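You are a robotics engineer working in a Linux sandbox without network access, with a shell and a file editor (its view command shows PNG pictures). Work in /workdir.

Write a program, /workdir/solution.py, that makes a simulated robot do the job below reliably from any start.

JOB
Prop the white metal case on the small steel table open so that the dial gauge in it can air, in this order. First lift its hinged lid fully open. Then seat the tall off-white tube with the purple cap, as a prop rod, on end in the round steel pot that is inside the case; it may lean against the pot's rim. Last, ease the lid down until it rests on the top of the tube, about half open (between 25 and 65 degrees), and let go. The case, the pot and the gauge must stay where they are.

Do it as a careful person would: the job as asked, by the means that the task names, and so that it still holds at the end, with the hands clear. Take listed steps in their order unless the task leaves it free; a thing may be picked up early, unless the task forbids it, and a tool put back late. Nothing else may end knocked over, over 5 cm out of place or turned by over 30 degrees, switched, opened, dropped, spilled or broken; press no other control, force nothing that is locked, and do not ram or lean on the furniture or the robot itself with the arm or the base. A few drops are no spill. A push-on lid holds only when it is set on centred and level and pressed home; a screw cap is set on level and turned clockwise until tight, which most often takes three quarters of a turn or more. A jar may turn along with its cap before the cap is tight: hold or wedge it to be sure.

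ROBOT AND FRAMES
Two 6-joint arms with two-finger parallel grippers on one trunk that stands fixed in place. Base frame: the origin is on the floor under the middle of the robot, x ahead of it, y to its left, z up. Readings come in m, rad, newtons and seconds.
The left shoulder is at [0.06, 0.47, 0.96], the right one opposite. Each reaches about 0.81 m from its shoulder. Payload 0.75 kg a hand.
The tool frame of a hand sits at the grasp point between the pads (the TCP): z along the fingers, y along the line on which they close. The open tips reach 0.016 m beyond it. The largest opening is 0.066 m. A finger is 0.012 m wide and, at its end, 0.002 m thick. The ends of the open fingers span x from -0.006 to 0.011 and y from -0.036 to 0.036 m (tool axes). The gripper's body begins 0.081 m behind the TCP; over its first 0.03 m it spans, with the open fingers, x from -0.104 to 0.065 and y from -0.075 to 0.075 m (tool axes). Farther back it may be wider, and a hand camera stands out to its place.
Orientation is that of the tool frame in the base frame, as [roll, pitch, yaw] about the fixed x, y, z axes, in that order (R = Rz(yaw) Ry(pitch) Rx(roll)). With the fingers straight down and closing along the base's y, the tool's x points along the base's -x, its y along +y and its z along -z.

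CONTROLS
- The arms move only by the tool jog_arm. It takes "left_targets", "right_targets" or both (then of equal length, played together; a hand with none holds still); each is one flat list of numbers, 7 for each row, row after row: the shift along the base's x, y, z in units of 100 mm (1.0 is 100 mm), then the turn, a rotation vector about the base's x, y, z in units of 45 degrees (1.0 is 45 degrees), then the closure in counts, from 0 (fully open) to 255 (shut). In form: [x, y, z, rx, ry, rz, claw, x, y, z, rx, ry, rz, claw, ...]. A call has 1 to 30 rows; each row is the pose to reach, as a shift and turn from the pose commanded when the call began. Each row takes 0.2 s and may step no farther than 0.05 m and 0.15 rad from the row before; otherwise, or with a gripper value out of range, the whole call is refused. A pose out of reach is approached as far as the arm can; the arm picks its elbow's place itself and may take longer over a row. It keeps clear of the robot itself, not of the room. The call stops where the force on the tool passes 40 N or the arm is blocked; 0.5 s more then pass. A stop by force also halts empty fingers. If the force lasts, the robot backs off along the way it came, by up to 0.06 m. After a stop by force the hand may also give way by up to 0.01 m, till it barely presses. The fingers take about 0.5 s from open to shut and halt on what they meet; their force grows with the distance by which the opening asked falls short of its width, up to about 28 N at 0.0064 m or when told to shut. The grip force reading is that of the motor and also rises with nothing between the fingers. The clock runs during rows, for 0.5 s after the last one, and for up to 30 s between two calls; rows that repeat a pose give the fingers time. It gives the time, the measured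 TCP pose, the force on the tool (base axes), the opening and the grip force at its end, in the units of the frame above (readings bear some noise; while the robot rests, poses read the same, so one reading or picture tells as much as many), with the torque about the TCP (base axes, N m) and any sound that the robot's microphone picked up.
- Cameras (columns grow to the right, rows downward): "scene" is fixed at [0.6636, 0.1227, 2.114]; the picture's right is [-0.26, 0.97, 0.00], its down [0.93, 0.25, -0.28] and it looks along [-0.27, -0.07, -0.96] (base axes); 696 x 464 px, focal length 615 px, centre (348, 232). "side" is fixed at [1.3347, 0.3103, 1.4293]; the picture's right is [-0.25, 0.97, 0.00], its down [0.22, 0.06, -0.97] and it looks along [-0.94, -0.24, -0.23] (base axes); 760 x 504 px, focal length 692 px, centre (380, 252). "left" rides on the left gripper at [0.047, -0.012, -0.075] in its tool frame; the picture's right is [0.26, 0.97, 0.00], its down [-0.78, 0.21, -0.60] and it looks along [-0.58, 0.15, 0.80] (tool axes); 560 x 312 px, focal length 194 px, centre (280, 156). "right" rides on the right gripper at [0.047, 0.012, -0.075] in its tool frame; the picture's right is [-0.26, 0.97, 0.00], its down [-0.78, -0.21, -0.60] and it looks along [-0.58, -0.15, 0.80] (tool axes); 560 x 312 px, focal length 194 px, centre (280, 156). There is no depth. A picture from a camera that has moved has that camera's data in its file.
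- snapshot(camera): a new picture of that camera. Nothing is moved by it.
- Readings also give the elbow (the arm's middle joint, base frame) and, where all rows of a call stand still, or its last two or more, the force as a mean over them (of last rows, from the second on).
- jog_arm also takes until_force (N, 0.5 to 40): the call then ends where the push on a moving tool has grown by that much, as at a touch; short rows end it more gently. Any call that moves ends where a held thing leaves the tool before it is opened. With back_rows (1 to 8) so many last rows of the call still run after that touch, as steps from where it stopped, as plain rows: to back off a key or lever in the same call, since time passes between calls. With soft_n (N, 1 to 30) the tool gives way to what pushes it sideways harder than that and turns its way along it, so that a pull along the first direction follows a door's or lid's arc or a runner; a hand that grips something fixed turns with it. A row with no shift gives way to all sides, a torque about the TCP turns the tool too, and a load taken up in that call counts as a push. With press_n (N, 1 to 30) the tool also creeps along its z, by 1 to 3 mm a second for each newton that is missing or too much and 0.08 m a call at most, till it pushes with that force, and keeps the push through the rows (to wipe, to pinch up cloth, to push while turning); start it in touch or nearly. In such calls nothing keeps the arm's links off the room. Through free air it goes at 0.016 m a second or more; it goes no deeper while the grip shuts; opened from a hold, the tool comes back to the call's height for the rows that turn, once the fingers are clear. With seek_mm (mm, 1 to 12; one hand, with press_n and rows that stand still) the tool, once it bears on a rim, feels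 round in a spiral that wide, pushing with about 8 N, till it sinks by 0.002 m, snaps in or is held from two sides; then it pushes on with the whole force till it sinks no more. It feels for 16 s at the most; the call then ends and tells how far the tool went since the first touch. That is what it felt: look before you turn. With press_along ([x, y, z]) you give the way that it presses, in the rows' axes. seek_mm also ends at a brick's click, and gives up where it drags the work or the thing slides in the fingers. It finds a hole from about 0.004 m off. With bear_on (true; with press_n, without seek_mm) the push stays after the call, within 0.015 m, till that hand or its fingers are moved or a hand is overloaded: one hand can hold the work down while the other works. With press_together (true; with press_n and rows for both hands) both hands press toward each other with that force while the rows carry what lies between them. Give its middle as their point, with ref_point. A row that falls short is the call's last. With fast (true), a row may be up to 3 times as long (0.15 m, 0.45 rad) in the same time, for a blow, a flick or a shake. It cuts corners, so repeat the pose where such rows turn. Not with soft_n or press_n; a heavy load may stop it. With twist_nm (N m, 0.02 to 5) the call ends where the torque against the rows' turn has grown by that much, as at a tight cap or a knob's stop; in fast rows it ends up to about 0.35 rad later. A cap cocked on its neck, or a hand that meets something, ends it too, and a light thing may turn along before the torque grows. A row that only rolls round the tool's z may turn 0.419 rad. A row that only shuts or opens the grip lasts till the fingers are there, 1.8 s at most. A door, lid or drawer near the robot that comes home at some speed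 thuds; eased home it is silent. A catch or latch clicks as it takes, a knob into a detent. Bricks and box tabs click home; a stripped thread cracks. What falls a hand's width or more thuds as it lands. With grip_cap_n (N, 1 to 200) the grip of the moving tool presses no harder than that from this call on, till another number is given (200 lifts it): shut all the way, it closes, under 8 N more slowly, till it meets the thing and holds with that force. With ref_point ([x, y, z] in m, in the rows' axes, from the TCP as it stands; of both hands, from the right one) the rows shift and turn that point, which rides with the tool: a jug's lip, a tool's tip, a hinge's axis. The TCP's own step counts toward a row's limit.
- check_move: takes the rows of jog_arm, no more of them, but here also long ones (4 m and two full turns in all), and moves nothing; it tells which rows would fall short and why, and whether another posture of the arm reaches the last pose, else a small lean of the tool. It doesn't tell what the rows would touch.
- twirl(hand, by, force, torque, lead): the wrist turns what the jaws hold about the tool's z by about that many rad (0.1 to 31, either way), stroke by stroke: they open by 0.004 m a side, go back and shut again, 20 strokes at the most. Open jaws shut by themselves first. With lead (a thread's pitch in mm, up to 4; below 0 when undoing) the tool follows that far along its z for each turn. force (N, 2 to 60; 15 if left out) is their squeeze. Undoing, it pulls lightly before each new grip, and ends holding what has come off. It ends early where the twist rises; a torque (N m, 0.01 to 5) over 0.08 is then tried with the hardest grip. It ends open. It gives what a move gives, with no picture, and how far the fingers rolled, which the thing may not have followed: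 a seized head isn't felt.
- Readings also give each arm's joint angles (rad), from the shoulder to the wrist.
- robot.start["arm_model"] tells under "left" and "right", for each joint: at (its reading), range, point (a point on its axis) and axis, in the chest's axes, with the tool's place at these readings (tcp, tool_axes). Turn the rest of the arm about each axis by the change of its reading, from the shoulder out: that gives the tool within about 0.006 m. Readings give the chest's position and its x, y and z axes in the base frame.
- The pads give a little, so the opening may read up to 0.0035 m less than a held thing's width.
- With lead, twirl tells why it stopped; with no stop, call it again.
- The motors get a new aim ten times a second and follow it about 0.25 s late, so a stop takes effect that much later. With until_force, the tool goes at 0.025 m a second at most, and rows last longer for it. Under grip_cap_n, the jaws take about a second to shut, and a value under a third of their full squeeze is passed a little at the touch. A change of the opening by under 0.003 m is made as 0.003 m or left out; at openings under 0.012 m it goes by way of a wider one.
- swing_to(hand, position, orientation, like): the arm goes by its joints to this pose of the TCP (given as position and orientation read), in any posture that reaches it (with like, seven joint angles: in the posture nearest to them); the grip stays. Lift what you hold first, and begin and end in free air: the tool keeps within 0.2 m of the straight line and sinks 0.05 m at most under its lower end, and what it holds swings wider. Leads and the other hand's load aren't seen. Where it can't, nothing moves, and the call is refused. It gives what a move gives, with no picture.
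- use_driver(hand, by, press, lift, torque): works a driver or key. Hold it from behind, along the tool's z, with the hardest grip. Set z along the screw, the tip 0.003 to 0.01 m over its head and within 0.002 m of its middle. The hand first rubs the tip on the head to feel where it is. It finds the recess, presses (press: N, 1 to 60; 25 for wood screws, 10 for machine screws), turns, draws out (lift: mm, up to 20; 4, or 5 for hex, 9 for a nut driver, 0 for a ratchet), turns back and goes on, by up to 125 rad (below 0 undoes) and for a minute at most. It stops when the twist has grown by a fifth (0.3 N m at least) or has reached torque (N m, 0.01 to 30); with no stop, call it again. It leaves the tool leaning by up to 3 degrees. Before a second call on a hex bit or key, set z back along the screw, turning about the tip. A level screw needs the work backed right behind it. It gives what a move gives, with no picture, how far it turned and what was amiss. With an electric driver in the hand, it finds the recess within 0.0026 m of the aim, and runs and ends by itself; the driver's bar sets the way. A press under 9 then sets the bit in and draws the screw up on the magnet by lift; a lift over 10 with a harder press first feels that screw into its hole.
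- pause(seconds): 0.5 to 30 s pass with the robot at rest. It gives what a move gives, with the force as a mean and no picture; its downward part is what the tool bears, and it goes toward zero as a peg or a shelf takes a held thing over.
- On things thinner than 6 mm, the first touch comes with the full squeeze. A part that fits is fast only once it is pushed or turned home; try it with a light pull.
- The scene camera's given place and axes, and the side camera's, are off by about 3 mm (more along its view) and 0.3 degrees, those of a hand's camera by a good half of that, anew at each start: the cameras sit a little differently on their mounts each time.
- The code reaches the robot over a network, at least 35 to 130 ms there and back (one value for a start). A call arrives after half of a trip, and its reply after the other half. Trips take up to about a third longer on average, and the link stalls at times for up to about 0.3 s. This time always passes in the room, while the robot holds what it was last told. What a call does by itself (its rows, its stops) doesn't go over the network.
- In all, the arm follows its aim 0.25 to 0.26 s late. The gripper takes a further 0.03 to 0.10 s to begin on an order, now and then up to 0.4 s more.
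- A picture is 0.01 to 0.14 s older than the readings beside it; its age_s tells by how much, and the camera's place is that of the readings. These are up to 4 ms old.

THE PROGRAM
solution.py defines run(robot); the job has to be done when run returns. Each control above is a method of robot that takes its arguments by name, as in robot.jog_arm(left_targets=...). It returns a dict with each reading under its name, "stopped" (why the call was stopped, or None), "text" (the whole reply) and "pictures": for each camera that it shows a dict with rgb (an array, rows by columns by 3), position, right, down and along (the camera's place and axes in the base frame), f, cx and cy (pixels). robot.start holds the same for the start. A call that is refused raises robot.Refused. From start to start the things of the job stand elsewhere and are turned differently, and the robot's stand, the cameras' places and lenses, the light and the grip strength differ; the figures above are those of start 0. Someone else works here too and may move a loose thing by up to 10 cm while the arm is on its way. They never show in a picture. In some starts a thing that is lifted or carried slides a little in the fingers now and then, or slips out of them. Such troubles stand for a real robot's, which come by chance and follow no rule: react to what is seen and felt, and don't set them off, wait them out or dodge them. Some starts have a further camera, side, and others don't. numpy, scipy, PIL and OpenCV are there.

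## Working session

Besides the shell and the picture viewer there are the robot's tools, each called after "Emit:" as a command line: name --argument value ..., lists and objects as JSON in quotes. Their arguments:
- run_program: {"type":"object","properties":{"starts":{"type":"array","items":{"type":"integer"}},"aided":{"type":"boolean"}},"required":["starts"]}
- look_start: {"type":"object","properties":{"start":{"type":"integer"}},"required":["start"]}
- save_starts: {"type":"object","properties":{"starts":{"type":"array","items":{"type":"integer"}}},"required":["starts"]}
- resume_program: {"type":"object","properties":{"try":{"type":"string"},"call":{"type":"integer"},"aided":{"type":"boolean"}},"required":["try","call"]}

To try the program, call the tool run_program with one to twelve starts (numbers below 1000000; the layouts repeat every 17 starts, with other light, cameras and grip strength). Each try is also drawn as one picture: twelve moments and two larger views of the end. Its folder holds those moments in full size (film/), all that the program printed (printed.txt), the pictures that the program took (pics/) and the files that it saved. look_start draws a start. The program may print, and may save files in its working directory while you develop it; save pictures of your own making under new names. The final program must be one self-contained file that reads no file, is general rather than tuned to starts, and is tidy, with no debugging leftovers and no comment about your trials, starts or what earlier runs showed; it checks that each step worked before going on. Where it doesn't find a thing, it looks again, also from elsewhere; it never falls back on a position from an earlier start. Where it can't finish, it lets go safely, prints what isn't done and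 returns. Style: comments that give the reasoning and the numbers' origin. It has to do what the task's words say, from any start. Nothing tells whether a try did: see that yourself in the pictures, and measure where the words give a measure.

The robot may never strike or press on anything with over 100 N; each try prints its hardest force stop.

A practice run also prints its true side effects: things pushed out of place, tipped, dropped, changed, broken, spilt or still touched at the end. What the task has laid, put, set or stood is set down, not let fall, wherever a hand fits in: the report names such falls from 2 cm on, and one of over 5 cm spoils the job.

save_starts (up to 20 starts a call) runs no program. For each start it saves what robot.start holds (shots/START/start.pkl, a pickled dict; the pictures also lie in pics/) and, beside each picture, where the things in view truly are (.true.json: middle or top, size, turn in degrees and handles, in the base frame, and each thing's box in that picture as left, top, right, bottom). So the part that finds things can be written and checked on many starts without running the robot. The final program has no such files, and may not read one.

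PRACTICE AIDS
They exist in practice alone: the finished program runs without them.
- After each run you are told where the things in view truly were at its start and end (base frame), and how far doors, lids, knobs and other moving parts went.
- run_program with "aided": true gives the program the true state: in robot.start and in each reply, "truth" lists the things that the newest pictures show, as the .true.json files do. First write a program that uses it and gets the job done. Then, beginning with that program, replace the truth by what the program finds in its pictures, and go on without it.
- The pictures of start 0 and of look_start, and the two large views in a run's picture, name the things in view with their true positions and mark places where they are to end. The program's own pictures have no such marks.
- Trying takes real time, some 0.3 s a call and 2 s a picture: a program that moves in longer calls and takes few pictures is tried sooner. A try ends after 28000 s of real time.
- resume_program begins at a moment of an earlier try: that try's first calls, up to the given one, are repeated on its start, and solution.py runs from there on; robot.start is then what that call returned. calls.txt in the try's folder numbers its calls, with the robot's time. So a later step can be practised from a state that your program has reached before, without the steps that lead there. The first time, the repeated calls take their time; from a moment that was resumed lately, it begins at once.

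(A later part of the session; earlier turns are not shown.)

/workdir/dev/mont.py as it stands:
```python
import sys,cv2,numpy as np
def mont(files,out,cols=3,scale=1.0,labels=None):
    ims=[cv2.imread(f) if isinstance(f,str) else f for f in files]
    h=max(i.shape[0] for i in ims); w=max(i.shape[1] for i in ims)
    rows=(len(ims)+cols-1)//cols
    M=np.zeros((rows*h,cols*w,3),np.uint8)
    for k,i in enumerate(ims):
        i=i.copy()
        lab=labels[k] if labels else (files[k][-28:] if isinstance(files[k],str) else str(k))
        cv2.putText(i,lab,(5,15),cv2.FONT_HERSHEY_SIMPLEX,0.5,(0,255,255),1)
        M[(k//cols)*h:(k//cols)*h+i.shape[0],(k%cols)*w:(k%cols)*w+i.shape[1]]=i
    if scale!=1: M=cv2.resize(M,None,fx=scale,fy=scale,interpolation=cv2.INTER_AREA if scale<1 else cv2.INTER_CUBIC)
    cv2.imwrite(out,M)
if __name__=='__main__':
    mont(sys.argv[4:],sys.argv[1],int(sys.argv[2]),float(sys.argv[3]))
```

```bash
cd /workdir; cat src/c_vision.py src/d_find.py
```

```text
# ------------------------------------------------------------------------------------------------
# Seeing
# ------------------------------------------------------------------------------------------------
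BINS = 8  # edge directions that are told apart
REACHES = (8, 4, 2)  # px within which an edge counts, from the coarse search to the fine one

# Outlines of the two fingers in the right hand's picture (px), open and shut to 8 mm.
# The left hand's picture is its mirror image.
FINGERS_OPEN = np.array([[(218, 126), (226, 140), (192, 312), (-60, 312), (0, 222), (30, 202), (88, 190)],
                         [(342, 94), (342, 117), (465, 312), (700, 312), (600, 84), (555, 84), (505, 98)]])
FINGERS_SHUT = np.array([[(268, 114), (274, 135), (268, 312), (75, 312), (98, 205), (125, 178), (180, 168)],
                         [(285, 108), (288, 130), (342, 312), (545, 312), (435, 140), (405, 118), (365, 126)]])


class View:
    """One picture with its camera, and maps of where it shows edges of each direction."""

    def __init__(self, picture, arm=None):
        self.rgb = np.asarray(picture["rgb"])
        self.place = np.array(picture["position"], float)
        self.axes = np.array([picture[k] for k in ("right", "down", "along")], float)
        self.f, self.centre = picture["f"], np.array([picture["cx"], picture["cy"]]) - 0.5
        self.size = np.array(self.rgb.shape[1::-1])
        self.tcp = None if arm is None else arm.p.copy()
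        self.free = np.ones(self.rgb.shape[:2], np.uint8)
        if arm is not None:
            share = (arm.gap - 0.008) / 0.058
            for outline in FINGERS_SHUT + share * (FINGERS_OPEN - FINGERS_SHUT):
                if arm.side == "left":
                    outline[:, 0] = self.size[0] - 1 - outline[:, 0]
                cv2.fillPoly(self.free, [np.round(outline).astype(np.int32)], 0)
            self.free = cv2.erode(self.free, np.ones((9, 9), np.uint8))
        self.free[:2] = self.free[-2:] = self.free[:, :2] = self.free[:, -2:] = 0
        self._find_edges()

    def _find_edges(self):
        image = cv2.GaussianBlur(self.rgb.astype(np.float32), (0, 0), 0.7)
        self.gx, self.gy = (cv2.Sobel(image, cv2.CV_32F, k, 1 - k, scale=1 / 8) for k in (1, 0))
        a = np.mean(self.gx ** 2 - self.gy ** 2, axis=2)
        b = np.mean(2 * self.gx * self.gy, axis=2)
        slope = np.sqrt(np.hypot(a, b))
        across = 0.5 * np.arctan2(cv2.GaussianBlur(b, (0, 0), 1), cv2.GaussianBlur(a, (0, 0), 1))
        # White on white gives faint edges, so an edge counts by how far it stands out of the grain.
        self.grain = max(2.0, 2.0 * float(np.percentile(slope, 35)))
        v, u = np.indices(slope.shape, dtype=np.float32)
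        crest = self.free > 0
        for k in (1, -1):
            crest &= slope >= cv2.remap(slope, u + k * np.cos(across), v + k * np.sin(across), cv2.INTER_LINEAR)
        strength = crest * slope ** 2 / (slope ** 2 + self.grain ** 2)
        layers = [strength * (np.cos(2 * across - 2 * np.pi * k / BINS) > 0.8) for k in range(BINS)]
        red, green, blue = np.moveaxis(image, 2, 0)
        tint = (np.minimum(red, blue) - green) / (image.max(axis=2) + 10)
        self.purple = ((tint > 0.1) & (blue > 0.9 * red) & (self.free > 0)).astype(np.float32)
        self.maps = []
        for reach in REACHES:
            disc = cv2.getStructuringElement(cv2.MORPH_ELLIPSE, (reach + 1, reach + 1))
            near = np.array([cv2.GaussianBlur(cv2.dilate(k, disc), (0, 0), 0.4 * reach) for k in layers])
            # Clutter has edges of all directions, and so speaks for none.
            near -= 0.7 * near.mean(axis=0)
            near[:, self.free == 0] = 0.15
            self.maps.append(np.concatenate([near, cv2.GaussianBlur(self.purple, (0, 0), 0.4 * reach)[None]]))

    def camera(self, state):
        """The camera's axes and place; a hand's camera is moved by the state's hand error."""
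        if self.tcp is None:
            return self.axes, self.place
        R = turn(state[HAND_TURN])
        return self.axes @ R.T, self.tcp + state[HAND] + R @ (self.place - self.tcp)

    def pixels(self, state, points):
        axes, place = self.camera(state)
        p = (points - place) @ axes.T
        return np.where(p[..., 2:] > 0.02, self.centre + self.f * p[..., :2] / np.maximum(p[..., 2:], 0.02), -1e4)

    def read(self, image, uv, *layer):
        u, v = (np.clip(uv[..., k] + 0.5, 0, self.size[k] - 1).astype(np.int32) for k in (0, 1))
        return image[(*layer, v, u)]

    def crests(self, uv, normal, reach):
        """Offsets along each normal, and the strength of an edge at each (0 where there is none)."""
        offsets = np.arange(-reach - 1, reach + 1.1, 0.5)
        tangent = normal[:, ::-1] * [-1, 1]
        across = along = 0
        for k in (-1, 0, 1):
            at = ((uv + k * tangent)[:, None] + offsets[:, None] * normal[:, None]).astype(np.float32)
            gx, gy = (cv2.remap(g, at[..., 0], at[..., 1], cv2.INTER_LINEAR) for g in (self.gx, self.gy))
            across += (gx * normal[:, :1, None] + gy * normal[:, 1:, None]) / 3
            along += (gx * tangent[:, :1, None] + gy * tangent[:, 1:, None]) / 3
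        slope = np.sqrt(np.mean(across ** 2, axis=2))
        before, here, after = slope[:, :-2], slope[:, 1:-1], slope[:, 2:]
        strength = here ** 2 / (here ** 2 + self.grain ** 2 + 6 * np.mean(along ** 2, axis=2)[:, 1:-1])
        shift = 0.25 * (before - after) / np.minimum(before - 2 * here + after, -1e-6)
        return offsets[1:-1] + np.clip(shift, -0.25, 0.25), strength * (here >= before) * (here > after)


class Outline:
    """The model's edges that one view should show in a state, and how they move with the state."""

    def __init__(self, view, state, parts, sigma, with_tube):
        eye = view.camera(state)[1]
        wires = [wire(part, to_part(state, part, eye)) for part in parts]

        def points(s, end=0.0):
            return np.vstack([to_base(s, part, w[:, :3] + end * w[:, 3:]) for part, w in zip(parts, wires)])

        uv = view.pixels(state, points(state))
        piece = view.pixels(state, points(state, 0.5)) - view.pixels(state, points(state, -0.5))
        length = norm(piece, axis=1)
        keep = ~hidden(state, points(state), eye, with_tube) & (length > 0.2) & (length < 60)
        keep &= np.all(np.abs(uv - view.size / 2) < view.size / 2 + 30, axis=1)
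        self.view, self.uv = view, uv[keep]
        self.part = np.repeat(parts, [len(w) for w in wires])[keep]
        self.weight = np.minimum(length[keep], 5.0)
        self.normal = unit(piece[keep][:, ::-1] * [-1, 1])
        self.layer = np.round(np.arctan2(self.normal[:, 1], self.normal[:, 0]) / np.pi * BINS).astype(int) % BINS
        # Pixels of motion for one sigma of each free number.
        nudges = np.diag(sigma)[sigma > 0] * 0.01
        self.motion = np.stack([(view.pixels(state + d, points(state + d))[keep] - self.uv) / 0.01
                                for d in nudges], axis=2)
        self.slide = np.einsum("ni,nik->nk", self.normal, self.motion)
        self.seen = self.weight * view.read(view.free, self.uv)

    def support(self, steps, level):
        uv = self.uv + np.tensordot(steps.astype(np.float32), self.motion.astype(np.float32), (1, 2))
        return self.view.read(self.view.maps[level], uv, self.layer) @ self.weight


class Fit:
    """The state near a guess whose wire model lies best on the edges of the views."""

    def __init__(self, views, guess, parts, sigma, with_tube=True):
        self.views, self.guess, self.parts, self.sigma, self.with_tube = views, guess, parts, sigma, with_tube
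        self.free = sigma > 0
        settled = [self._settle(step) for step in self._search()]
        self.score, step, self.match, self.length = max(settled, key=lambda s: s[0])
        self.state = self._state(step)

    def _state(self, step):
        state = self.guess.copy()
        state[self.free] += step * self.sigma[self.free]
        return state

    def _outlines(self, step):
        return [Outline(view, self._state(step), self.parts, self.sigma, self.with_tube) for view in self.views]

    def _search(self):
        """A few distinct candidates, in units of sigma: many guesses bred from coarse to fine."""
        random = np.random.default_rng(0)
        n = int(self.free.sum())
        origin = np.zeros(n)
        flock = np.vstack([origin, random.normal(size=(min(2500, 200 * n), n))])
        for level in (0, 0, 0, 1, 1, 1, 2, 2):
            outlines = self._outlines(origin)
            total = sum(o.weight.sum() for o in outlines) + 1.0
            merit = sum(o.support(flock - origin, level) for o in outlines) / total
            merit -= 0.003 * np.sum(flock ** 2, axis=1)
            stiffness = sum(o.slide.T * o.weight @ o.slide for o in outlines) / total / (0.3 * REACHES[level]) ** 2
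            stiffness = stiffness + 4 * np.eye(n)
            best = flock[np.argsort(-merit)[:300]]
            white = best @ np.linalg.cholesky(stiffness)
            kept = []
            for k in range(len(best)):
                if len(kept) < 24 and np.all(norm(white[kept] - white[k], axis=1) > 2.0):
                    kept.append(k)
            best, origin = best[kept], best[0]
            jumps = random.multivariate_normal(np.zeros(n), np.linalg.inv(stiffness), 30 * len(best))
            flock = np.vstack([best, np.repeat(best, 30, axis=0) + jumps * random.uniform(0.3, 1.2, (len(jumps), 1))])
        return best[:4]

    def _settle(self, step):
        """Least squares on the nearest edges, in ever narrower bands about the model."""
        for band in (2.5, 2.0, 1.5, 1.2, 1.0, 0.8, 0.8):
            A, b = np.eye(len(step)), -step
            found, length = dict.fromkeys(self.parts, 0.0), dict.fromkeys(self.parts, 0.0)
            for o in self._outlines(step):
                if not len(o.uv):
                    continue
                offset, strength = o.view.crests(o.uv, o.normal, 5)
                pull = strength * np.exp(-0.5 * (offset / band) ** 2)
                share = pull / (pull.sum(axis=1, keepdims=True) + 0.3)
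                # Some 6 px of an edge count as one measurement that is good to 1 px.
                A = A + o.slide.T * (o.seen / 6 * share.sum(axis=1)) @ o.slide
                b = b + o.slide.T @ (o.seen / 6 * np.sum(share * offset, axis=1))
                on_edge = np.max(strength * np.exp(-0.5 * (offset / 1.2) ** 2), axis=1)
                for part in self.parts:
                    found[part] += np.sum((o.seen * on_edge)[o.part == part])
                    length[part] += np.sum(o.seen[o.part == part])
            step = step + np.linalg.solve(A, b)
        score = (sum(found.values()) + 10) / (sum(length.values()) + 50) - 0.003 * step @ step
        return score, step, {part: found[part] / (length[part] + 10) for part in self.parts}, length


def peaks(merit, places, apart, count):
    """Indices of the best places, no two of them near each other."""
    found = []
    for k in np.argsort(-merit)[:2000]:
        if len(found) < count and np.all(norm(places[found] - places[k], axis=1) > apart):
            found.append(k)
    return found


def grid(*axes):
    return np.stack(np.meshgrid(*axes, indexing="ij"), axis=-1).reshape(-1, len(axes))


# All of the table's height that the arms can work on.
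AREA_X, AREA_Y = (0.22, 0.80), (-0.45, 0.52)


def find_case(views, state, lids, slack):
    """Searches the whole area for the case; `slack` is the spread of what else may be off."""
    cell = grid(*[np.arange(-0.05, 0.05, 0.01)] * 2)
    guesses, merit = [], []
    for x, y, yaw, lid in grid(np.arange(AREA_X[0] + 0.08, AREA_X[1], 0.1), np.arange(*AREA_Y, 0.1),
                               np.arange(-32, 33, 8) * DEG, lids):
        middle = with_lid(state, lid)
        middle[CASE], middle[YAW] = (x, y, TABLE_HEIGHT), yaw
        outlines = [Outline(view, middle, ("body", "lid"), spread(case=0.01), False) for view in views]
        merit.append(sum(o.support(cell / 0.01, 0) / (o.weight.sum() + 300) for o in outlines))
        guesses.append(middle + np.pad(cell, ((0, 0), (0, STATE_SIZE - 2))))
    guesses = np.vstack(guesses)
    sigma = np.maximum(spread(case=0.01, height=0.003, yaw=3), slack)
    return max((Fit(views, guesses[k], ("body", "lid"), sigma, with_tube=False)
                for k in peaks(np.concatenate(merit), guesses[:, :2], 0.025, 6)), key=lambda fit: fit.score)


CAP_SPOTS = np.vstack([ring(0.016, 0.001, 12), ring(CAP_RADIUS, -CAP_HEIGHT / 2, 24)])[:, :3]
NECK_SPOTS = ring(TUBE_RADIUS, -0.03, 24)[:, :3]


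def cap_colour(views, state):
    """How purple the cap is, less how purple the bare neck is: the label is purple, too."""
    def purple(spots):
        points, shares = to_base(state, "tube", spots), [np.zeros(1)]
        for view in views:
            uv = view.pixels(state, points)
            seen = ~hidden(state, points, view.camera(state)[1], True) & (view.read(view.free, uv) > 0)
            shares.append(view.read(view.purple, uv[seen]))
        return np.concatenate(shares).mean()

    return purple(CAP_SPOTS) - purple(NECK_SPOTS)


def find_tube(views, state, slack):
    """Searches the whole area for the standing tube, by its cap's colour and then by its outline."""
    tops = grid(np.arange(*AREA_X, 0.006), np.arange(*AREA_Y, 0.006), [state[CASE][2] + TUBE_LENGTH])
    merit = sum(view.read(view.maps[1], view.pixels(state, tops[:, None] + CAP_SPOTS), BINS).mean(axis=1)
                for view in views)
    fits = []
    for k in peaks(merit, tops, 0.02, 8):
        guess = state.copy()
        guess[TUBE], guess[TUBE_TURN] = tops[k], 0.0
        fit = Fit(views, guess, ("tube",), np.maximum(spread(tube=(0.01, 0.01, 0.003)), slack))
        fit.score *= np.clip(2 * cap_colour(views, fit.state), 0, 1)
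        fits.append(fit)
    return max(fits, key=lambda fit: fit.score)


def find_pot(views, state):
    """Searches the floor of the open case for the pot."""
    fits = []
    for x in np.linspace(-0.09, 0.09, 5):
        guess = state.copy()
        guess[POT] = x, 0.0
        fits.append(Fit(views, guess, ("pot",), spread(pot=0.02)))
    fits = [fit for fit in fits if np.all(np.abs(fit.state[POT]) < BODY[1, :2] - POT_INNER + 0.003)] or fits
    return max(fits, key=lambda fit: fit.score)
```

```bash
cd /workdir; cat src/e_arm.py src/f_plan.py
```

```text
# ------------------------------------------------------------------------------------------------
# The arms
# ------------------------------------------------------------------------------------------------
class Failed(Exception):
    """A step did not work."""


FULL_GAP = 0.066
SHOULDER, ELBOW, WRIST = 1, 3, 5  # of the seven joint readings; the third is always 0
# How far a joint's command must lead it to move it backward and forward (rad), as measured in
# free air: friction leaves a dead band between the two. Each arm refines these as it goes.
LEADS = np.array([[-2, -35, 0, -13, 0, -5, -3], [2, -3, 0, -1, 4, 3, 3]]) / 1000
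# Beyond this span from shoulder to wrist the joints' friction alone reads as a 40 N push.
LONGEST_SPAN = 0.565


def hand_balls(gap):
    """The hand as balls in the tool frame: rows of (x, y, z, radius)."""
    balls = [(0, 0, -0.14, 0.04), (0, 0, -0.2, 0.04), (0.05, 0, -0.085, 0.018), (-0.075, 0, -0.115, 0.028)]
    for k in (1, -1):
        balls += [(x, k * (gap / 2 + 0.001), 0.014, 0.002) for x in (-0.004, 0.009)]
        balls += [(x, k * (gap / 2 + 0.008), -0.02, 0.009) for x in (-0.008, 0.01)]
        balls += [(x, k * (gap / 2 + 0.019), -0.057, 0.019) for x in (-0.015, 0.012)]
        balls += [(x, k * y, -0.092, 0.011) for x in (-0.025, 0.015) for y in (0.03, 0.065)]
        balls += [(-0.094, k * 0.015, -0.1, 0.01)]
    return np.array(balls)


class Arm:
    """Moves one arm along paths of joint angles. Poses given to it are true poses of the hand."""

    def __init__(self, robot, side):
        self.robot, self.side = robot, side
        model = robot.start["arm_model"][side]
        chest = np.array(robot.start["chest position"])
        shoulder, elbow, wrist = np.array(model["point"])[[SHOULDER, ELBOW, WRIST]] + chest
        self.shoulder, self.limits = shoulder, np.array(model["range"])
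        self.upper, self.fore = norm(elbow - shoulder), norm(wrist - elbow)
        self.hand = norm(np.array(model["tcp"]) + chest - wrist)
        rise, fore_rise = (np.arctan2(v[2], v[0]) for v in (elbow - shoulder, wrist - elbow))
        self.upper_zero, self.elbow_zero = model["at"][SHOULDER] + rise, model["at"][ELBOW] - rise + fore_rise
        self.sense = np.sign(model["axis"][0][2])
        self.take_readings(robot.start)
        self.sent = self.p, self.R
        self.aim, self.turned_at = self.q.copy(), self.q.copy()
        self.forward_way, self.leads = np.zeros(7, bool), LEADS.copy()
        self.closure = 0
        self.error = np.zeros(6)  # shift and turn from the hand as read to the true hand

    def take_readings(self, reply):
        self.p = np.array(reply[self.side + "_position"])
        self.R = Rotation.from_euler("xyz", reply[self.side + "_orientation"]).as_matrix()
        self.q = np.array(reply[self.side + "_joint angles"])
        self.gap = reply[self.side + "_finger_gap"]

    def true_pose(self, p=None, R=None):
        p, R = (self.p, self.R) if p is None else (p, R)
        return p + self.error[:3], turn(self.error[3:]) @ R

    def forward(self, q):
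        """TCP, tool axes, elbow and wrist at these joint angles."""
        heading, rise = turn(Z * self.sense * q[0]), self.upper_zero - q[SHOULDER]
        elbow = self.shoulder + heading @ turn(-Y * rise) @ X * self.upper
        R = heading @ turn(Y * (q[ELBOW] - self.elbow_zero - rise))
        wrist = elbow + R[:, 0] * self.fore
        R = R @ turn(X * self.sense * q[4]) @ turn(Y * q[WRIST]) @ turn(X * self.sense * q[6]) @ turn(Y * np.pi / 2)
        return wrist + self.hand * R[:, 2], R, elbow, wrist

    def inverse(self, p, R):
        """Joint angles for a true pose, with the elbow up and the wrist bent as at rest; or None."""
        p, R = p - self.error[:3], turn(-self.error[3:]) @ R
        v = p - self.hand * R[:, 2] - self.shoulder
        span, a, b = norm(v), self.upper, self.fore
        if not abs(a - b) < span < a + b:
            return None
        heading, slope = np.arctan2(v[1], v[0]), np.arctan2(v[2], norm(v[:2]))
        rise = slope + np.arccos((a * a + span * span - b * b) / (2 * a * span))
        fore_rise = slope - np.arccos((b * b + span * span - a * a) / (2 * b * span))
        M = turn(Y * fore_rise) @ turn(-Z * heading) @ R @ turn(-Y * np.pi / 2)
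        q = np.array([self.sense * heading, self.upper_zero - rise, 0.0, rise - fore_rise + self.elbow_zero,
                      self.sense * np.arctan2(M[1, 0], -M[2, 0]), np.arccos(np.clip(M[0, 0], -1, 1)),
                      self.sense * np.arctan2(M[0, 1], M[0, 2])])
        return q if np.all((q >= self.limits[:, 0]) & (q <= self.limits[:, 1])) else None

    def balls(self, q, gap):
        """The hand and forearm at these joint angles as balls in the base frame."""
        p, R, elbow, wrist = self.forward(q)
        p, R = self.true_pose(p, R)
        hand = hand_balls(gap)
        hand[:, :3] = hand[:, :3] @ R.T + p
        return np.vstack([hand, np.c_[np.linspace(wrist, elbow, 6)[1:], np.full(5, 0.035)]])

    def awkwardness(self, q):
        """0 for an easy posture; 1 at the longest span, a nearly straight wrist or a joint's end."""
        span = norm(self.forward(q)[3] - self.shoulder)
        to_end = np.delete(np.minimum(q - self.limits[:, 0], self.limits[:, 1] - q), 2).min()
        excess = [(span - LONGEST_SPAN) / 0.02 + 1, (0.55 - q[WRIST]) / 0.2, (0.25 - to_end) / 0.15]
        return np.sum(np.maximum(excess, 0) ** 3)

    def _send(self, poses, **options):
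        for first in range(0, len(poses), 30):
            rows, (p0, R0) = [], self.sent
            for p, R in poses[first:first + 30]:
                rows += [*(p - p0) / 0.1, *turn_vector(R @ R0.T) / (45 * DEG), self.closure]
                self.sent = p, R
            reply = self.robot.jog_arm(**{self.side + "_targets": [float(v) for v in rows]}, **options)
            self.take_readings(reply)
            if reply["stopped"] or "out of reach" in reply["text"]:
                self.sent, self.aim = (self.p, self.R), self.q.copy()
                raise Failed(f"the {self.side} arm was stopped: {reply['stopped'] or 'out of reach'}")

    def follow(self, path, free=True):
        """Goes through these joint angles. A move in free air also refines the joints' leads."""
        poses, since = [], self.turned_at.copy()
        for q in path:
            moved = np.abs(q - self.turned_at) > 0.002
            way = np.where(moved, q > self.turned_at, self.forward_way)
            since = np.where(way != self.forward_way, self.turned_at, since)
            self.forward_way, self.turned_at = way, np.where(moved, q, self.turned_at)
            p, R = self.forward(q + np.where(way, self.leads[1], self.leads[0]))[:2]
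            p0, R0 = poses[-1] if poses else self.sent
            w = turn_vector(R @ R0.T)
            n = int(max(norm(p - p0) / 0.045, norm(w) / 0.14)) + 1  # within a row's limits
            poses += [(p0 + (p - p0) * k / n, turn(w * k / n) @ R0) for k in range(1, n + 1)]
        self.aim = path[-1]
        self._send(poses)
        if free:
            miss = np.clip(self.aim - self.q, -0.02, 0.02) * (np.abs(self.aim - since) > 0.01)
            self.leads += miss * np.where([~self.forward_way, self.forward_way], 0.8, 0.4)

    def through(self, poses, free=True):
        path = [self.inverse(p, R) for p, R in poses]
        if any(q is None for q in path) or np.abs(np.diff([self.aim] + path, axis=0)).max() > 1.0:
            raise Failed(f"the {self.side} arm can't reach that way")
        self.follow(path, free)

    def aimed_pose(self):
        return self.true_pose(*self.forward(self.aim)[:2])

    def straight(self, p, R, step=0.015, free=True):
        p0, R0 = self.aimed_pose()
        w = turn_vector(R @ R0.T)
        n = int(max(norm(p - p0), 0.25 * norm(w)) / step) + 1
        self.through([(p0 + (p - p0) * k / n, turn(w * k / n) @ R0) for k in range(1, n + 1)], free)

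    def set_gap(self, gap, rows=3, **options):
        """Opens or shuts the fingers; a gap of 0 grips."""
        self.closure = round(255 * (1 - gap / FULL_GAP))
        self._send([self.sent] * rows, **options)


# ------------------------------------------------------------------------------------------------
# Choosing poses
# ------------------------------------------------------------------------------------------------
SIDE_ROOM = 0.68  # the hands stay about as far to the side as the robot's own stand goes
BAR_GAP = 0.036  # wide enough for the aim's error, and the lower finger still clears the lid
BAR_DEPTH = 0.003  # the bar lies this far behind the TCP, well inside the pads
BAR_STANDOFF, TUBE_STANDOFF = 0.08, 0.085
CARRY_BOX = np.array([[-0.056, 0.07, 0.083], [0.056, 0.105, 0.095]])
BAR_BOX = np.array([[-0.06, 0.12, 0.0], [0.06, 0.131, 0.044]])


def box_distance(points, box):
    outside = np.maximum(box[0] - points, points - box[1])
    return norm(np.maximum(outside, 0), axis=1) + np.minimum(outside.max(axis=1), 0)


def clearance(state, balls, spare=(), others=None):
    """The least room between the balls and the things; `spare` names what is to be gripped."""
    p = balls[:, :3]
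    in_case, in_lid = to_part(state, "body", p), to_part(state, "lid", p)
    room = [box_distance(in_case, BODY), box_distance(in_case, CARRY_BOX), box_distance(in_lid, SLAB),
            in_case[:, 2] - 0.045,  # small things lie about on the table
            SIDE_ROOM - np.abs(p[:, 1])]
    if "bar" not in spare:
        room.append(box_distance(in_lid, BAR_BOX))
    if "tube" not in spare:
        in_tube = to_part(state, "tube", p)
        flat = np.c_[norm(in_tube[:, :2], axis=1), in_tube[:, 2]]
        room.append(box_distance(flat, np.array([[-1, -TUBE_LENGTH], [CAP_RADIUS, 0]])) - 0.008)
    if others is not None:
        room.append(np.min(norm(p[:, None] - others[:, :3], axis=2) - others[:, 3], axis=1))
    return np.min(np.min(room, axis=0) - balls[:, 3])


def trouble(arm, state, pose, gap, spare=(), others=None, room=0.02):
    """What speaks against a pose: about 1 where posture or room get tight, infinite out of reach."""
    q = arm.inverse(*pose)
    if q is None:
        return np.inf
    lack = max(0.0, 1 - clearance(state, arm.balls(q, gap), spare, others) / room)
    return arm.awkwardness(q) + (1.7 * lack) ** 3


def best_of(choices, troubles):
    """The choice whose worst trouble plus its dislike (the first value yielded) is least."""
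    best, least = None, np.inf
    for choice in choices:
        values = troubles(*choice)
        dislike = total = next(values)
        for value in values:
            total = max(total, dislike + value)
            if total >= least:
                break
        if total < least:
            best, least = choice, total
    return best, least


def backed(pose, distance, up=0.0):
    p, R = pose
    return p - distance * R[:, 2] + up * Z, R


class BarGrip:
    """A hand's hold on the bar while the lid goes from `first` to `last`.

    The hand stands `along` the bar, leans along it, and is rolled about it from square to the lid.
    It turns with the lid but for `slip`, which the bar turns in the pads to spare the wrist. That
    is done by 70 degrees: later on the pads' friction on the bar would drag the light case."""

    def __init__(self, first, last, along, roll, lean, slip):
        self.first, self.last, self.along, self.roll, self.lean, self.slip = first, last, along, roll, lean, slip

    def pose(self, state):
        share = np.clip((state[LID] - self.first) / (min(self.last, 70 * DEG) - self.first), 0, 1)
        rolled = turn(X * (self.roll - share * self.slip))
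        y, z = rolled @ Y, rolled @ turn(-Y * self.lean) @ -Z
        R = frame(state, "lid")[0] @ np.c_[np.cross(y, z), y, z]
        return to_base(state, "lid", BAR + self.along * X) + BAR_DEPTH * R[:, 2], R


def choose_bar_grip(arm, state, first, last, along, others=None):
    """The best BarGrip between two angles of the lid (None if there is none), and its trouble."""
    def troubles(roll, lean, slip):
        yield 0.3 * (roll / (50 * DEG)) ** 2 + 0.3 * (lean / (20 * DEG) - 1) ** 2 + 0.3 * (slip / (30 * DEG)) ** 2
        grip, at = BarGrip(first, last, along, roll, lean, slip), with_lid(state, first)
        yield trouble(arm, at, grip.pose(at), BAR_GAP, ("bar",), others, room=0.012)
        yield trouble(arm, at, backed(grip.pose(at), BAR_STANDOFF), BAR_GAP, ("bar",), others)
        for angle in np.linspace(last, first, 5, endpoint=False):
            at = with_lid(state, angle)
            yield trouble(arm, at, grip.pose(at), 0.01, ("bar",), room=0.012)

    choices = grid(np.arange(-70, 71, 5), np.arange(0, 46, 5), np.arange(0, 51, 10)) * DEG
    choice, cost = best_of(choices, troubles)
    return None if choice is None else BarGrip(first, last, along, *choice), cost


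def level_axes(heading, pitch):
    """Tool axes for fingers that close level and point `pitch` below level, the camera on top."""
    return turn(Z * heading) @ turn(Y * pitch) @ np.c_[Z, -Y, X]


def choose_watch_pose(arm, state):
    """A pose from which the hand's camera sees the case's inside and the lid at any angle."""
    def pose(bearing, distance, height):
        R = level_axes(state[YAW] + bearing, np.arctan2(height - 0.24, distance + 0.055))
        return state[CASE] + height * Z - distance * (turn(Z * (state[YAW] + bearing)) @ X), R

    def troubles(bearing, distance, height):
        yield ((bearing + 75 * DEG) / (30 * DEG)) ** 2 + ((distance - 0.23) / 0.06) ** 2 + ((height - 0.35) / 0.05) ** 2
        yield trouble(arm, with_lid(state, 30 * DEG), pose(bearing, distance, height), FULL_GAP, room=0.05)

    choice, _ = best_of(grid(np.arange(-105, -29, 15) * DEG, [0.17, 0.2, 0.23, 0.26], [0.32, 0.35, 0.38]), troubles)
    if choice is None:
        raise Failed("there is no pose from which to watch the case")
    return pose(*choice)


def tube_pose(state, heading, pitch, below):
    """The hand on the standing tube, `below` its top, with the tube's axis just behind the TCP."""
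    R = level_axes(heading, pitch)
    return to_base(state, "tube", -below * Z) + 0.004 * R[:, 2], R


def carry_pose(foot, held, heading, tilt):
    """The hand that has the tube's foot there; `held` is the foot and the tube's axis in tool axes.
    A tilt swings the foot forward, which brings the wrist back toward the shoulder."""
    foot_in_tool, axis = held
    forward = unit(Z - axis * axis[2])
    R = turn(Z * heading) @ turn(-Y * tilt) @ np.array([forward, np.cross(axis, forward), axis])
    return foot - R @ foot_in_tool, R


# Heights of the foot over the table on its way into the pot, and how far it may be tilted there:
# over the case's wall, just over the pot's rim, half-way down, and standing.
WAY_IN = ((BODY[1, 2] + 0.035, 30 * DEG), (POT_RIM + 0.02, 20 * DEG), (0.05, 10 * DEG), (POT_FLOOR, 4 * DEG))


def choose_way_in(arm, state, held):
    """One heading and a tilt for each height of WAY_IN, and the trouble with them."""
    def tilt_at(heading, height, most):
        def troubles(tilt):
            yield 0.3 * (tilt / most) ** 2
            pose = carry_pose(to_base(state, "pot", height * Z), held, heading, tilt)
            yield trouble(arm, state, pose, FULL_GAP, ("tube",))
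        return best_of(np.linspace(0, most, 5)[:, None], troubles)

    def troubles(heading):
        yield 0.3 * ((heading - state[YAW] + 85 * DEG) / (25 * DEG)) ** 2
        for height, most in WAY_IN[::-1]:
            yield tilt_at(heading, height, most)[1]

    choice, cost = best_of(state[YAW] + np.arange(-120, -29, 7.5)[:, None] * DEG, troubles)
    if choice is None:
        return None, None, cost
    return choice[0], [tilt_at(choice[0], *stage)[0][0] for stage in WAY_IN], cost


def choose_tube_grip(arm, state):
    """Heading, pitch and height of a grip that suits both the tube's place and the pot."""
    at_pot = {}

    def troubles(heading, pitch, below):
        yield 0.3 * ((heading + 75 * DEG) / (40 * DEG)) ** 2 + 0.3 * ((pitch - 20 * DEG) / (15 * DEG)) ** 2 \
            + 0.3 * ((below - 0.05) / 0.02) ** 2
        p, R = tube_pose(state, heading, pitch, below)
        yield trouble(arm, state, (p, R), FULL_GAP, ("tube",))
        yield trouble(arm, state, backed((p, R), TUBE_STANDOFF), FULL_GAP, ("tube",))
        yield trouble(arm, state, (p + WAY_IN[0][0] * Z, R), FULL_GAP, ("tube",))
        if (pitch, below) not in at_pot:
            held = (to_base(state, "tube", -TUBE_LENGTH * Z) - p) @ R, Z @ R
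            at_pot[pitch, below] = choose_way_in(arm, state, held)[2]
        yield at_pot[pitch, below]

    return best_of(grid(np.arange(-130, 31, 10) * DEG, np.arange(5, 31, 5) * DEG, [0.05, 0.065]), troubles)


def travel(arm, state, pose, others=None):
    """Takes the empty hand to a pose by its joints, round a way point where things are in the way."""
    goal = arm.inverse(*pose)
    if goal is None:
        raise Failed(f"the {arm.side} arm can't reach its next pose")

    def curve(bend, steps):
        t = np.linspace(0, 1, steps + 1)[1:, None]
        return arm.aim + (goal - arm.aim) * t + 4 * t * (1 - t) * bend

    def troubles(*bend):
        yield norm(bend)
        for q in curve(np.array(bend), 14)[:-1]:
            lack = max(0.0, 1 - clearance(state, arm.balls(q, arm.gap), others=others) / 0.04)
            yield arm.awkwardness(q) + (1.7 * lack) ** 3

    bends = np.random.default_rng(0).normal(size=(300, 7)) * [0.2, 0.2, 0, 0.25, 0.3, 0.3, 0.3]
    bend, _ = best_of(bends * np.linspace(0, 1, len(bends))[:, None] ** 0.5, troubles)
    steps = int(np.max(np.abs(goal - arm.aim) + 2 * np.abs(bend)) / 0.08) + 2
    arm.follow(list(curve(bend, steps)))
```

```bash
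cd /workdir; cat src/g_job.py dev/hook.py dev/build.sh dev/pr.sh dev/vis.py
```

```text
# ------------------------------------------------------------------------------------------------
# The job
# ------------------------------------------------------------------------------------------------
GOOD = 0.45  # share of a model's edges that must be found; true fits reach 0.55 to 0.85
BAR_IN_GRIP = (0.004, 0.014)  # gaps that the fingers read on the bar and on the tube
TUBE_IN_GRIP = (0.046, 0.058)


class Job:
    def __init__(self, robot):
        self.robot = robot
        self.left, self.right = Arm(robot, "left"), Arm(robot, "right")
        self.fixed_cameras = [c for c in ("scene", "side") if c in robot.start["pictures"]]
        self.state = np.zeros(STATE_SIZE)
        self.grip = None  # the right hand's BarGrip while it holds the lid
        self.pot_found = False

    # -- Looking ---------------------------------------------------------------------------------

    def view(self, camera, arm=None):
        return View(self.robot.snapshot(camera=camera)["pictures"][camera], arm)

    def fit(self, arm, view, parts, **free):
        guess = self.state.copy()
        guess[HAND.start:] = arm.error
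        return Fit([view], guess, parts, spread(**free))

    def believe(self, arm, fit):
        self.state, arm.error = fit.state, fit.state[HAND.start:].copy()

    def case_parts(self):
        return ("body", "lid", "pot") if self.pot_found else ("body", "lid")

    def look(self, arm, parts=None, **free):
        """Takes a picture with a hand and adopts the fit to it."""
        view = self.view(arm.side, arm)
        fit = self.fit(arm, view, parts or self.case_parts(), **free)
        if fit.score < GOOD:
            raise Failed(f"the {arm.side} hand doesn't see things where they were")
        self.believe(arm, fit)
        return view, fit

    def survey(self, views):
        case = find_case(views, self.state, [0.0], spread())
        tube = find_tube(views, case.state, spread())
        self.state = tube.state

    def take_post(self):
        """Puts the left hand where it watches the case, and learns there where it truly is."""
        travel(self.left, self.state, choose_watch_pose(self.left, self.state), self.right.balls(self.right.aim, 0.01))
        self.look(self.left, hand=0.008, hand_turn=3, lid=4 if self.state[LID] > 0 else 0)

    def watch(self):
        """The left hand rests, so whatever changed in its picture is the lid or the case."""
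        return self.look(self.left, case=0.005, yaw=1.5, lid=5)

    # -- The lid ---------------------------------------------------------------------------------

    def grasp_bar(self, arm, grip):
        other = self.left if arm is self.right else self.right
        arm.set_gap(BAR_GAP, rows=1)
        travel(arm, self.state, backed(grip.pose(self.state), BAR_STANDOFF), other.balls(other.aim, other.gap))
        self.look(arm, hand=0.008, hand_turn=3)
        arm.straight(*backed(grip.pose(self.state), 0.035))
        self.look(arm, hand=0.003, hand_turn=1)
        arm.straight(*grip.pose(self.state), step=0.008)
        arm.set_gap(0, rows=4)
        self.check_bar(arm)

    def check_bar(self, arm):
        if not BAR_IN_GRIP[0] < arm.gap < BAR_IN_GRIP[1]:
            raise Failed(f"the bar is not in the {arm.side} hand")

    def swing_lid(self, arm, grip, angle, keep_lead=False, step=2.5 * DEG):
        """Turns the lid to an angle, on an arc that starts where hand and lid are now."""
        state = self.state
        hinge = frame(state, "body")[0][:, 0]

        def outward(at):
            return frame(at, "lid")[0] @ unit(BAR)

        offset = arm.true_pose()[0] - grip.pose(state)[0]
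        lead = (arm.aimed_pose()[0] - arm.true_pose()[0]) @ np.cross(hinge, outward(state)) / norm(BAR)
        first, last = state[LID] + lead, angle + lead * keep_lead
        poses = []
        for a in np.linspace(first, last, int(abs(last - first) / step) + 2)[1:]:
            at = with_lid(state, a)
            p, R = grip.pose(at)
            # Over the top of the arc the hand bears down a little (6 mm is about 2.5 N):
            # were it to pull up instead, the case would lift and slide.
            poses.append((p + offset - np.interp(a, [35 * DEG, 60 * DEG], [0, 0.006]) * outward(at), R))
        arm.through(poses, free=False)
        self.state = with_lid(state, angle)
        self.check_bar(arm)

    def release_bar(self, arm):
        """Stops pushing, opens, and draws the fingers straight off the bar."""
        pose = arm.true_pose()
        arm.through([pose], free=False)
        arm.set_gap(BAR_GAP)
        arm.straight(*backed(pose, BAR_STANDOFF), step=0.01)

    def take_lid(self):
        """Gets the bar into the right hand; where that is too far, the left lifts it nearer first."""
        left, right, state = self.left, self.right, self.state
        grip, cost = choose_bar_grip(right, state, 0.0, LID_STOP, -0.028)
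        first_grip = None
        if cost > 3:
            for angle in np.array([25, 30, 35]) * DEG:
                lift, lift_cost = choose_bar_grip(left, state, 0.0, angle, 0.022)
                if lift_cost < cost:
                    helper = left.balls(left.inverse(*lift.pose(with_lid(state, angle))), 0.01)
                    take, take_cost = choose_bar_grip(right, state, angle, LID_STOP, -0.028, helper)
                    if max(lift_cost, take_cost) < cost:
                        first_grip, grip, cost = lift, take, max(lift_cost, take_cost)
        if grip is None:
            raise Failed("the lid's bar is out of reach")
        if first_grip is None:
            self.take_post()
            self.grasp_bar(right, grip)
        else:
            self.grasp_bar(left, first_grip)
            self.swing_lid(left, first_grip, first_grip.last + 3 * DEG)
            self.state[LID] = first_grip.last
            self.grasp_bar(right, grip)
            self.release_bar(left)
            left.set_gap(FULL_GAP, rows=1)
            self.take_post()
        self.grip = grip

    def open_lid(self):
        self.take_lid()
        for angle in np.array([35, 65, 88, 99]) * DEG:
            if angle > self.state[LID] + 10 * DEG or angle > 90 * DEG:
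                self.swing_lid(self.right, self.grip, angle)
                self.watch()
        for _ in range(4):
            if self.state[LID] > LID_STOP - 1.5 * DEG:
                return
            self.swing_lid(self.right, self.grip, LID_STOP + 0.5 * DEG, keep_lead=True, step=1.5 * DEG)
            self.watch()

    # -- The tube --------------------------------------------------------------------------------

    def locate_pot(self):
        view = self.view("left", self.left)
        guess = self.state.copy()
        guess[HAND.start:] = self.left.error
        fit = find_pot([view], guess)
        self.state[POT], self.pot_found = fit.state[POT], True

    def grasp_tube(self):
        left = self.left
        grip, _ = choose_tube_grip(left, self.state)
        if grip is None:
            raise Failed("the tube is out of reach")
        left.set_gap(FULL_GAP, rows=1)
        travel(left, self.state, backed(tube_pose(self.state, *grip), TUBE_STANDOFF, up=0.02))
        parts = self.case_parts() + ("tube",)
        self.look(left, parts, hand=0.004, hand_turn=1.5, tube=(0.008, 0.008, 0.001))
        left.straight(*backed(tube_pose(self.state, *grip), 0.05))
        self.look(left, parts, hand=0.002, hand_turn=0.7, tube=(0.002, 0.002, 0.001))
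        left.straight(*tube_pose(self.state, *grip), step=0.01)
        left.set_gap(0, rows=4)
        self.check_tube()

    def check_tube(self):
        if not TUBE_IN_GRIP[0] < self.left.gap < TUBE_IN_GRIP[1]:
            raise Failed("the tube is not in the left hand")

    def held(self):
        """The tube's foot and axis in the left hand's tool axes."""
        p, R = self.left.true_pose()
        return (to_base(self.state, "tube", -TUBE_LENGTH * Z) - p) @ R, frame(self.state, "tube")[0][:, 2] @ R

    def set_held(self, held):
        p, R = self.left.true_pose()
        foot, axis = p + R @ held[0], R @ held[1]
        self.state[TUBE] = foot + TUBE_LENGTH * axis
        self.state[TUBE_TURN] = unit(np.cross(Z, axis)) * np.arccos(np.clip(axis[2], -1, 1))

    def look_holding(self, held):
        """Measures anew how the tube lies in the hand, for it may slide, and where the hand is."""
        self.check_tube()
        self.set_held(held)
        view, _ = self.look(self.left, ("tube",), tube=(0.004, 0.004, 0.008), tube_turn=(3, 3, 0))
        held = self.held()
        fit = self.fit(self.left, view, self.case_parts(), hand=0.003, hand_turn=1.0, pot=0.002)
        if fit.score > GOOD:
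            self.believe(self.left, fit)
        self.set_held(held)
        return held

    def seat_tube(self):
        left = self.left
        self.locate_pot()
        self.grasp_tube()
        held = self.held()
        p, R = left.aimed_pose()
        left.straight(p + (WAY_IN[0][0] + 0.008) * Z, R, step=0.02)
        held = self.look_holding(held)
        heading, tilts, _ = choose_way_in(left, self.state, held)
        if heading is None:
            raise Failed("the pot is out of reach")
        for (height, _), tilt in zip(WAY_IN[:-1], tilts):
            left.straight(*carry_pose(to_base(self.state, "pot", height * Z), held, heading, tilt))
            held = self.look_holding(held)
        spot = to_base(self.state, "pot", [0, 0.005, POT_FLOOR - 0.008])
        left.straight(*carry_pose(spot, held, heading, tilts[-1]), step=0.005, free=False)
        held = self.look_holding(held)
        pose = left.true_pose()
        left.set_gap(FULL_GAP, rows=4)
        left.straight(*backed(pose, TUBE_STANDOFF, up=0.01), step=0.01)
        self.take_post()
        self.look(left, ("tube", "pot"), tube=(0.008, 0.008, 0.002), tube_turn=(4, 4, 0))

    def touch_angle(self):
        """The lid's angle at which its underside meets the tube's cap."""
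        cap = to_base(self.state, "tube", ring(CAP_TOP, 0.0)[:, :3])
        _, y, z = (to_part(self.state, "body", cap) - HINGE).T
        return np.max(np.arctan2(z, y) + np.arcsin(np.minimum(0.028 / np.hypot(y, z), 1)))

    def lower_lid(self):
        right = self.right
        self.swing_lid(right, self.grip, 80 * DEG)
        self.watch()
        self.swing_lid(right, self.grip, self.touch_angle() + 6 * DEG)
        self.watch()
        for _ in range(12):
            before = self.state[LID]
            self.swing_lid(right, self.grip, before - 4 * DEG, keep_lead=True, step=1.0 * DEG)
            view, _ = self.watch()
            self.believe(self.left, self.fit(self.left, view, ("tube",), tube=(0.006, 0.006, 0.002), tube_turn=(3, 3, 0)))
            if self.state[LID] > before - 1.5 * DEG and self.state[LID] < self.touch_angle() + 3 * DEG:
                break
        self.release_bar(right)
        self.grip = None
        self.robot.pause(seconds=3)
        self.watch()


def run(robot):
    job = Job(robot)
    job.survey([View(robot.start["pictures"][c]) for c in job.fixed_cameras])
    job.open_lid()
    job.seat_tube()
    job.lower_lid()


# ======== development wrapper ========
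import pickle, time, traceback, sys
np.set_printoptions(precision=4, suppress=True, linewidth=200)
_LOG = []; _TRUE = {}; _run = run
def _who():
    f = sys._getframe(2); names = []
    while f:
        if 'self' in f.f_locals and isinstance(f.f_locals['self'], Job) and f.f_code.co_name not in ('look', 'fit', 'believe', 'view'): names.append(f.f_code.co_name)
        f = f.f_back
    return names[0] if names else ''
class _Spy:
    def __init__(s, robot): s._r = robot; s.start = robot.start; s.Refused = robot.Refused; s._t(robot.start); s.n = 0
    def _t(s, r):
        t = r.get('truth'); t = t['things'] if isinstance(t, dict) else t
        for x in t or []:
            if 'centre' in x: _TRUE[x['name']] = x
    def __getattr__(s, name):
        def call(**kw):
            r = getattr(s._r, name)(**kw); s.n += 1
            if name == 'snapshot': s._t(r)
            extra = [l for l in r['text'].split('\n') if not l.startswith(('left_', 'right_', 'chest', 'time', 'taken')) and 'allow a turn' not in l and 'stops so far' not in l]
            if name != 'snapshot' and (extra or r['stopped']): print('  TEXT', s.n, _who(), r['stopped'], extra)
            return r
        return call
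def _truth():
    out = ''
    if 'gauge case lid' in _TRUE:
        x = _TRUE['gauge case lid']; _TRUE.setdefault('p0', np.array(x['pivot']))
        out += 'lid %.1f piv %s' % (x['now'], ((np.array(x['pivot']) - _TRUE['p0']) * 1000).round().astype(int))
        if 'oil pot' in _TRUE and 'grease cartridge' in _TRUE:
            t = _TRUE['grease cartridge']; d = np.array(t['centre']) - _TRUE['oil pot']['centre'] - [0, 0, 0.071]
            if norm(d[:2]) < 0.06: out += ' mid %s tilt %s' % ((d * 1000).round().astype(int), t['tilt'])
    return out
_fit = Job.fit
def _fit2(self, arm, view, parts, **free):
    f = _fit(self, arm, view, parts, **free); s = f.state
    _LOG.append(dict(who=_who(), pic=view._pic, side=arm.side, p=arm.p, R=arm.R, gap=arm.gap, guess=f.guess.copy(), state=s.copy(), parts=parts, sigma=f.sigma, truth=dict(_TRUE), n=self.robot.n))
    txt = '%3d %s %s %.2f' % (self.robot.n, _who()[:10], arm.side[0], f.score)
    if 'hand' in free: txt += ' e%s%s' % ((s[HAND] * 1000).round().astype(int), (s[HAND_TURN] / DEG).round(1))
    if 'lid' in free: txt += ' LID %.1f d%s' % (s[LID] / DEG, ((s - f.guess)[:2] * 1000).round().astype(int))
    if 'tube' in free and self.pot_found:
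        d = to_part(s, 'pot', to_base(s, 'tube', -0.105 * Z)) - [0, 0, 0.117]
        txt += ' mid%s tilt%s' % ((d * 1000).round().astype(int), (s[TUBE_TURN][:2] / DEG).round().astype(int)) if norm(d[:2]) < 0.06 else ' dt%s' % ((s - f.guess)[TUBE] * 1000).round().astype(int)
    txt += ' m%s' % ((arm.p - arm.forward(arm.aim)[0]) * 1000).round().astype(int) if _who() != 'watch' else ' rm%s g%.1f' % (((self.right.p - self.right.forward(self.right.aim)[0]) * 1000).round().astype(int), self.right.gap * 1000)
    print(' '.join(txt.split()), '|', ' '.join(_truth().split()))
    return f
Job.fit = _fit2
_vi = View.__init__
def _vi2(self, picture, arm=None): _vi(self, picture, arm); self._pic = picture
View.__init__ = _vi2
def run(robot):
    t = time.time()
    try: _run(_Spy(robot))
    except Exception: print(traceback.format_exc()[-900:])
    pickle.dump(_LOG, open('log.pkl', 'wb')); print('real time %.0f' % (time.time() - t)); print(' ' * 2500)
cd /workdir; cat src/[a-y]_*.py > solution.py; [ "$1" = final ] || cat dev/hook.py >> solution.py; python -c "import ast;ast.parse(open('solution.py').read())"
# pr.sh START [pattern]
d=$(ls -d /workdir/runs/*_start$1 | tail -1); echo "== $d"; grep -v '^ *$' $d/printed.txt | grep -E "${2:-.}" | sed 's/\[ /[/g; s/\. / /g' | cut -c1-200
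import sys,pickle,json,time,types
sys.path.insert(0,'/workdir/dev')
import glob
for f in sorted(glob.glob('/workdir/src/[a-y]_*.py')): exec(compile(open(f).read(),f,'exec'))
from mont import mont
np.set_printoptions(precision=4,suppress=True,linewidth=170)
def things(t): return t['things'] if isinstance(t,dict) else t
def true_state(ts,old=None):
    s=np.zeros(19) if old is None else old.copy()
    for x in ts:
        if x['name']=='gauge case lid':
            a=np.array(x['axis']); s[YAW]=np.arctan2(a[1],a[0]); s[CASE]=np.array(x['pivot'])-turn(Z*s[YAW])@HINGE; s[LID]=x['now']*DEG
    for x in ts:
        if x['name']=='oil pot' and 'centre' in x: s[POT]=to_part(s,'body',np.array(x['centre']))[:2]
        if x['name']=='grease cartridge': s[TUBE]=np.array(x['centre'])+Z*0.105; s[TUBE_TURN]=0
    return s
def start(n):
    st=pickle.load(open(f'/workdir/shots/{n}/start.pkl','rb')); ts=[]
    for f in glob.glob(f'/workdir/shots/{n}/pics/*.true.json'): ts+=json.load(open(f))['things']
    return st,true_state(ts)
def draw(view,state,parts,k=2,with_tube=True,crop=None):
    im=cv2.resize(view.rgb[...,::-1],None,fx=k,fy=k,interpolation=cv2.INTER_CUBIC)
    o=Outline(view,state,parts,spread(lid=1),with_tube)
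    for uv,s in zip(o.uv,o.seen):
        cv2.circle(im,tuple(np.round(((uv+0.5)*k-0.5)*16).astype(int).tolist()),14,(0,200,0) if s else (0,0,255),-1,cv2.LINE_AA,4)
    if crop and len(o.uv):
        c=np.clip(((o.uv.min(0)+o.uv.max(0))/2).astype(int),np.array(crop)//2,view.size-np.array(crop)//2)-np.array(crop)//2
        im=im[c[1]*k:(c[1]+crop[1])*k,c[0]*k:(c[0]+crop[0])*k]
    return im
def log(n,run=None):
    d=sorted(glob.glob(f'/workdir/runs/{run or "*"}_start{n}'))[-1]; return pickle.load(open(d+'/log.pkl','rb'))
def lview(e): return View(e['pic'],types.SimpleNamespace(p=e['p'],gap=e['gap'],side=e['side']))
```

View /workdir/start0/pics/000_side.png

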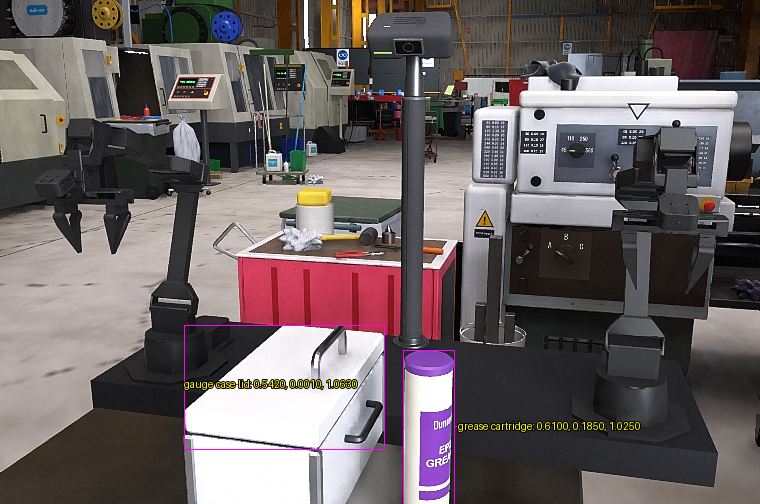

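```bash
cd /workdir; ls runs | tail -20; ls runs/$(ls runs | tail -1); nproc; cat dev/mont.py; cat dev/v5.py; python - <<'E'
import json,glob
for f in sorted(glob.glob('/workdir/shots/0/pics/*scene.true.json')):
    d=json.load(open(f))
    for t in d['things']: print(t)
E
```

```text
002_start1
003_start11
004_start11
005_start11
006_start11
007_start11
008_start12
009_start10
009_start12
009_start16
009_start29
009_start33
009_start46
010_start11
011_start0
011_start10
011_start12
011_start15
011_start16
011_start3
calls.txt
film
film.png
log.pkl
pics
printed.txt
solution.py
2
import sys,cv2,numpy as np
def mont(files,out,cols=3,scale=1.0,labels=None):
    ims=[cv2.imread(f) if isinstance(f,str) else f for f in files]
    h=max(i.shape[0] for i in ims); w=max(i.shape[1] for i in ims)
    rows=(len(ims)+cols-1)//cols
    M=np.zeros((rows*h,cols*w,3),np.uint8)
    for k,i in enumerate(ims):
        i=i.copy()
        lab=labels[k] if labels else (files[k][-28:] if isinstance(files[k],str) else str(k))
        cv2.putText(i,lab,(5,15),cv2.FONT_HERSHEY_SIMPLEX,0.5,(0,255,255),1)
        M[(k//cols)*h:(k//cols)*h+i.shape[0],(k%cols)*w:(k%cols)*w+i.shape[1]]=i
    if scale!=1: M=cv2.resize(M,None,fx=scale,fy=scale,interpolation=cv2.INTER_AREA if scale<1 else cv2.INTER_CUBIC)
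    cv2.imwrite(out,M)
if __name__=='__main__':
    mont(sys.argv[4:],sys.argv[1],int(sys.argv[2]),float(sys.argv[3]))
import vis
from vis import *
G=vis.__dict__
items=[]
for n in (11,0,3,15):
  seen=set()
  for e in log(n):
    if e['side']=='left' and 'oil pot' in e['truth'] and e['n'] not in seen and e['state'][LID]>60*DEG and e['n']<(36 if n==15 else 43):
        seen.add(e['n']); v=lview(e); g=e['guess'].copy(); ts=true_state(list(v for k,v in e['truth'].items() if k!='p0'))
        g[POT]=ts[POT]; g[LID]=ts[LID]
        f=Fit([v],g,('body','lid'),spread(hand=0.004,hand_turn=1.5)); items.append((v,f.state))
for i,(cam,pic,arm,s) in enumerate(pickle.load(open('d007.pkl','rb'))):
    if i in (7,8,9,17):
        v=View(pic); items.append((v,Fit([v],s,('body','lid'),spread(case=0.005,height=0.002,lid=2)).state))
rs=np.arange(0.030,0.0521,0.001); zs=np.arange(0.092,0.003,-0.002); T=np.zeros((len(zs),len(rs))); N=T.copy()
G['POT_INNER']=0.045
for v,s in items:
    eye=v.camera(s)[1]
    for i,z in enumerate(zs):
        for j,r in enumerate(rs):
            w=ring(r,z,60); P=to_base(s,'pot',w[:,:3]); uv=v.pixels(s,P); t=v.pixels(s,to_base(s,'pot',w[:,:3]+w[:,3:]*0.1))-uv
            k=~hidden(s,P,eye,True)&(v.read(v.free,uv)>0)
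            if k.sum()<2: continue
            off,st=v.crests(uv[k],unit(t[k][:,::-1]*[-1,1]),2); T[i,j]+=np.max(st*np.exp(-0.5*(off/0.6)**2),axis=1).sum(); N[i,j]+=k.sum()
T/=N+30
print('   ',' '.join('%2d'%round(r*1000) for r in rs))
for z,row in zip(zs,T):
    if z>0.055 or z<0.02: print('%3d'%round(z*1000),' '.join('%2d'%(x*100) if x>0.3 else ' .' for x in row))
{'name': 'gauge case lid', 'centre': [0.542, 0.001, 1.063], 'handles': [[0.542, 0.045, 1.115]], 'moves': 'turns', 'axis': [1.0, 0.0, 0.0], 'pivot': [0.542, -0.08, 1.077], 'now': -0.0, 'shut_open': [0.0, 100.0], 'box': [225, 225, 363, 418]}
{'name': 'grease cartridge', 'centre': [0.61, 0.185, 1.025], 'size': [0.052, 0.052, 0.21], 'yaw': 156.0, 'tilt': 0, 'foot_top_z': [0.92, 1.13], 'box': [373, 366, 413, 403]}
```

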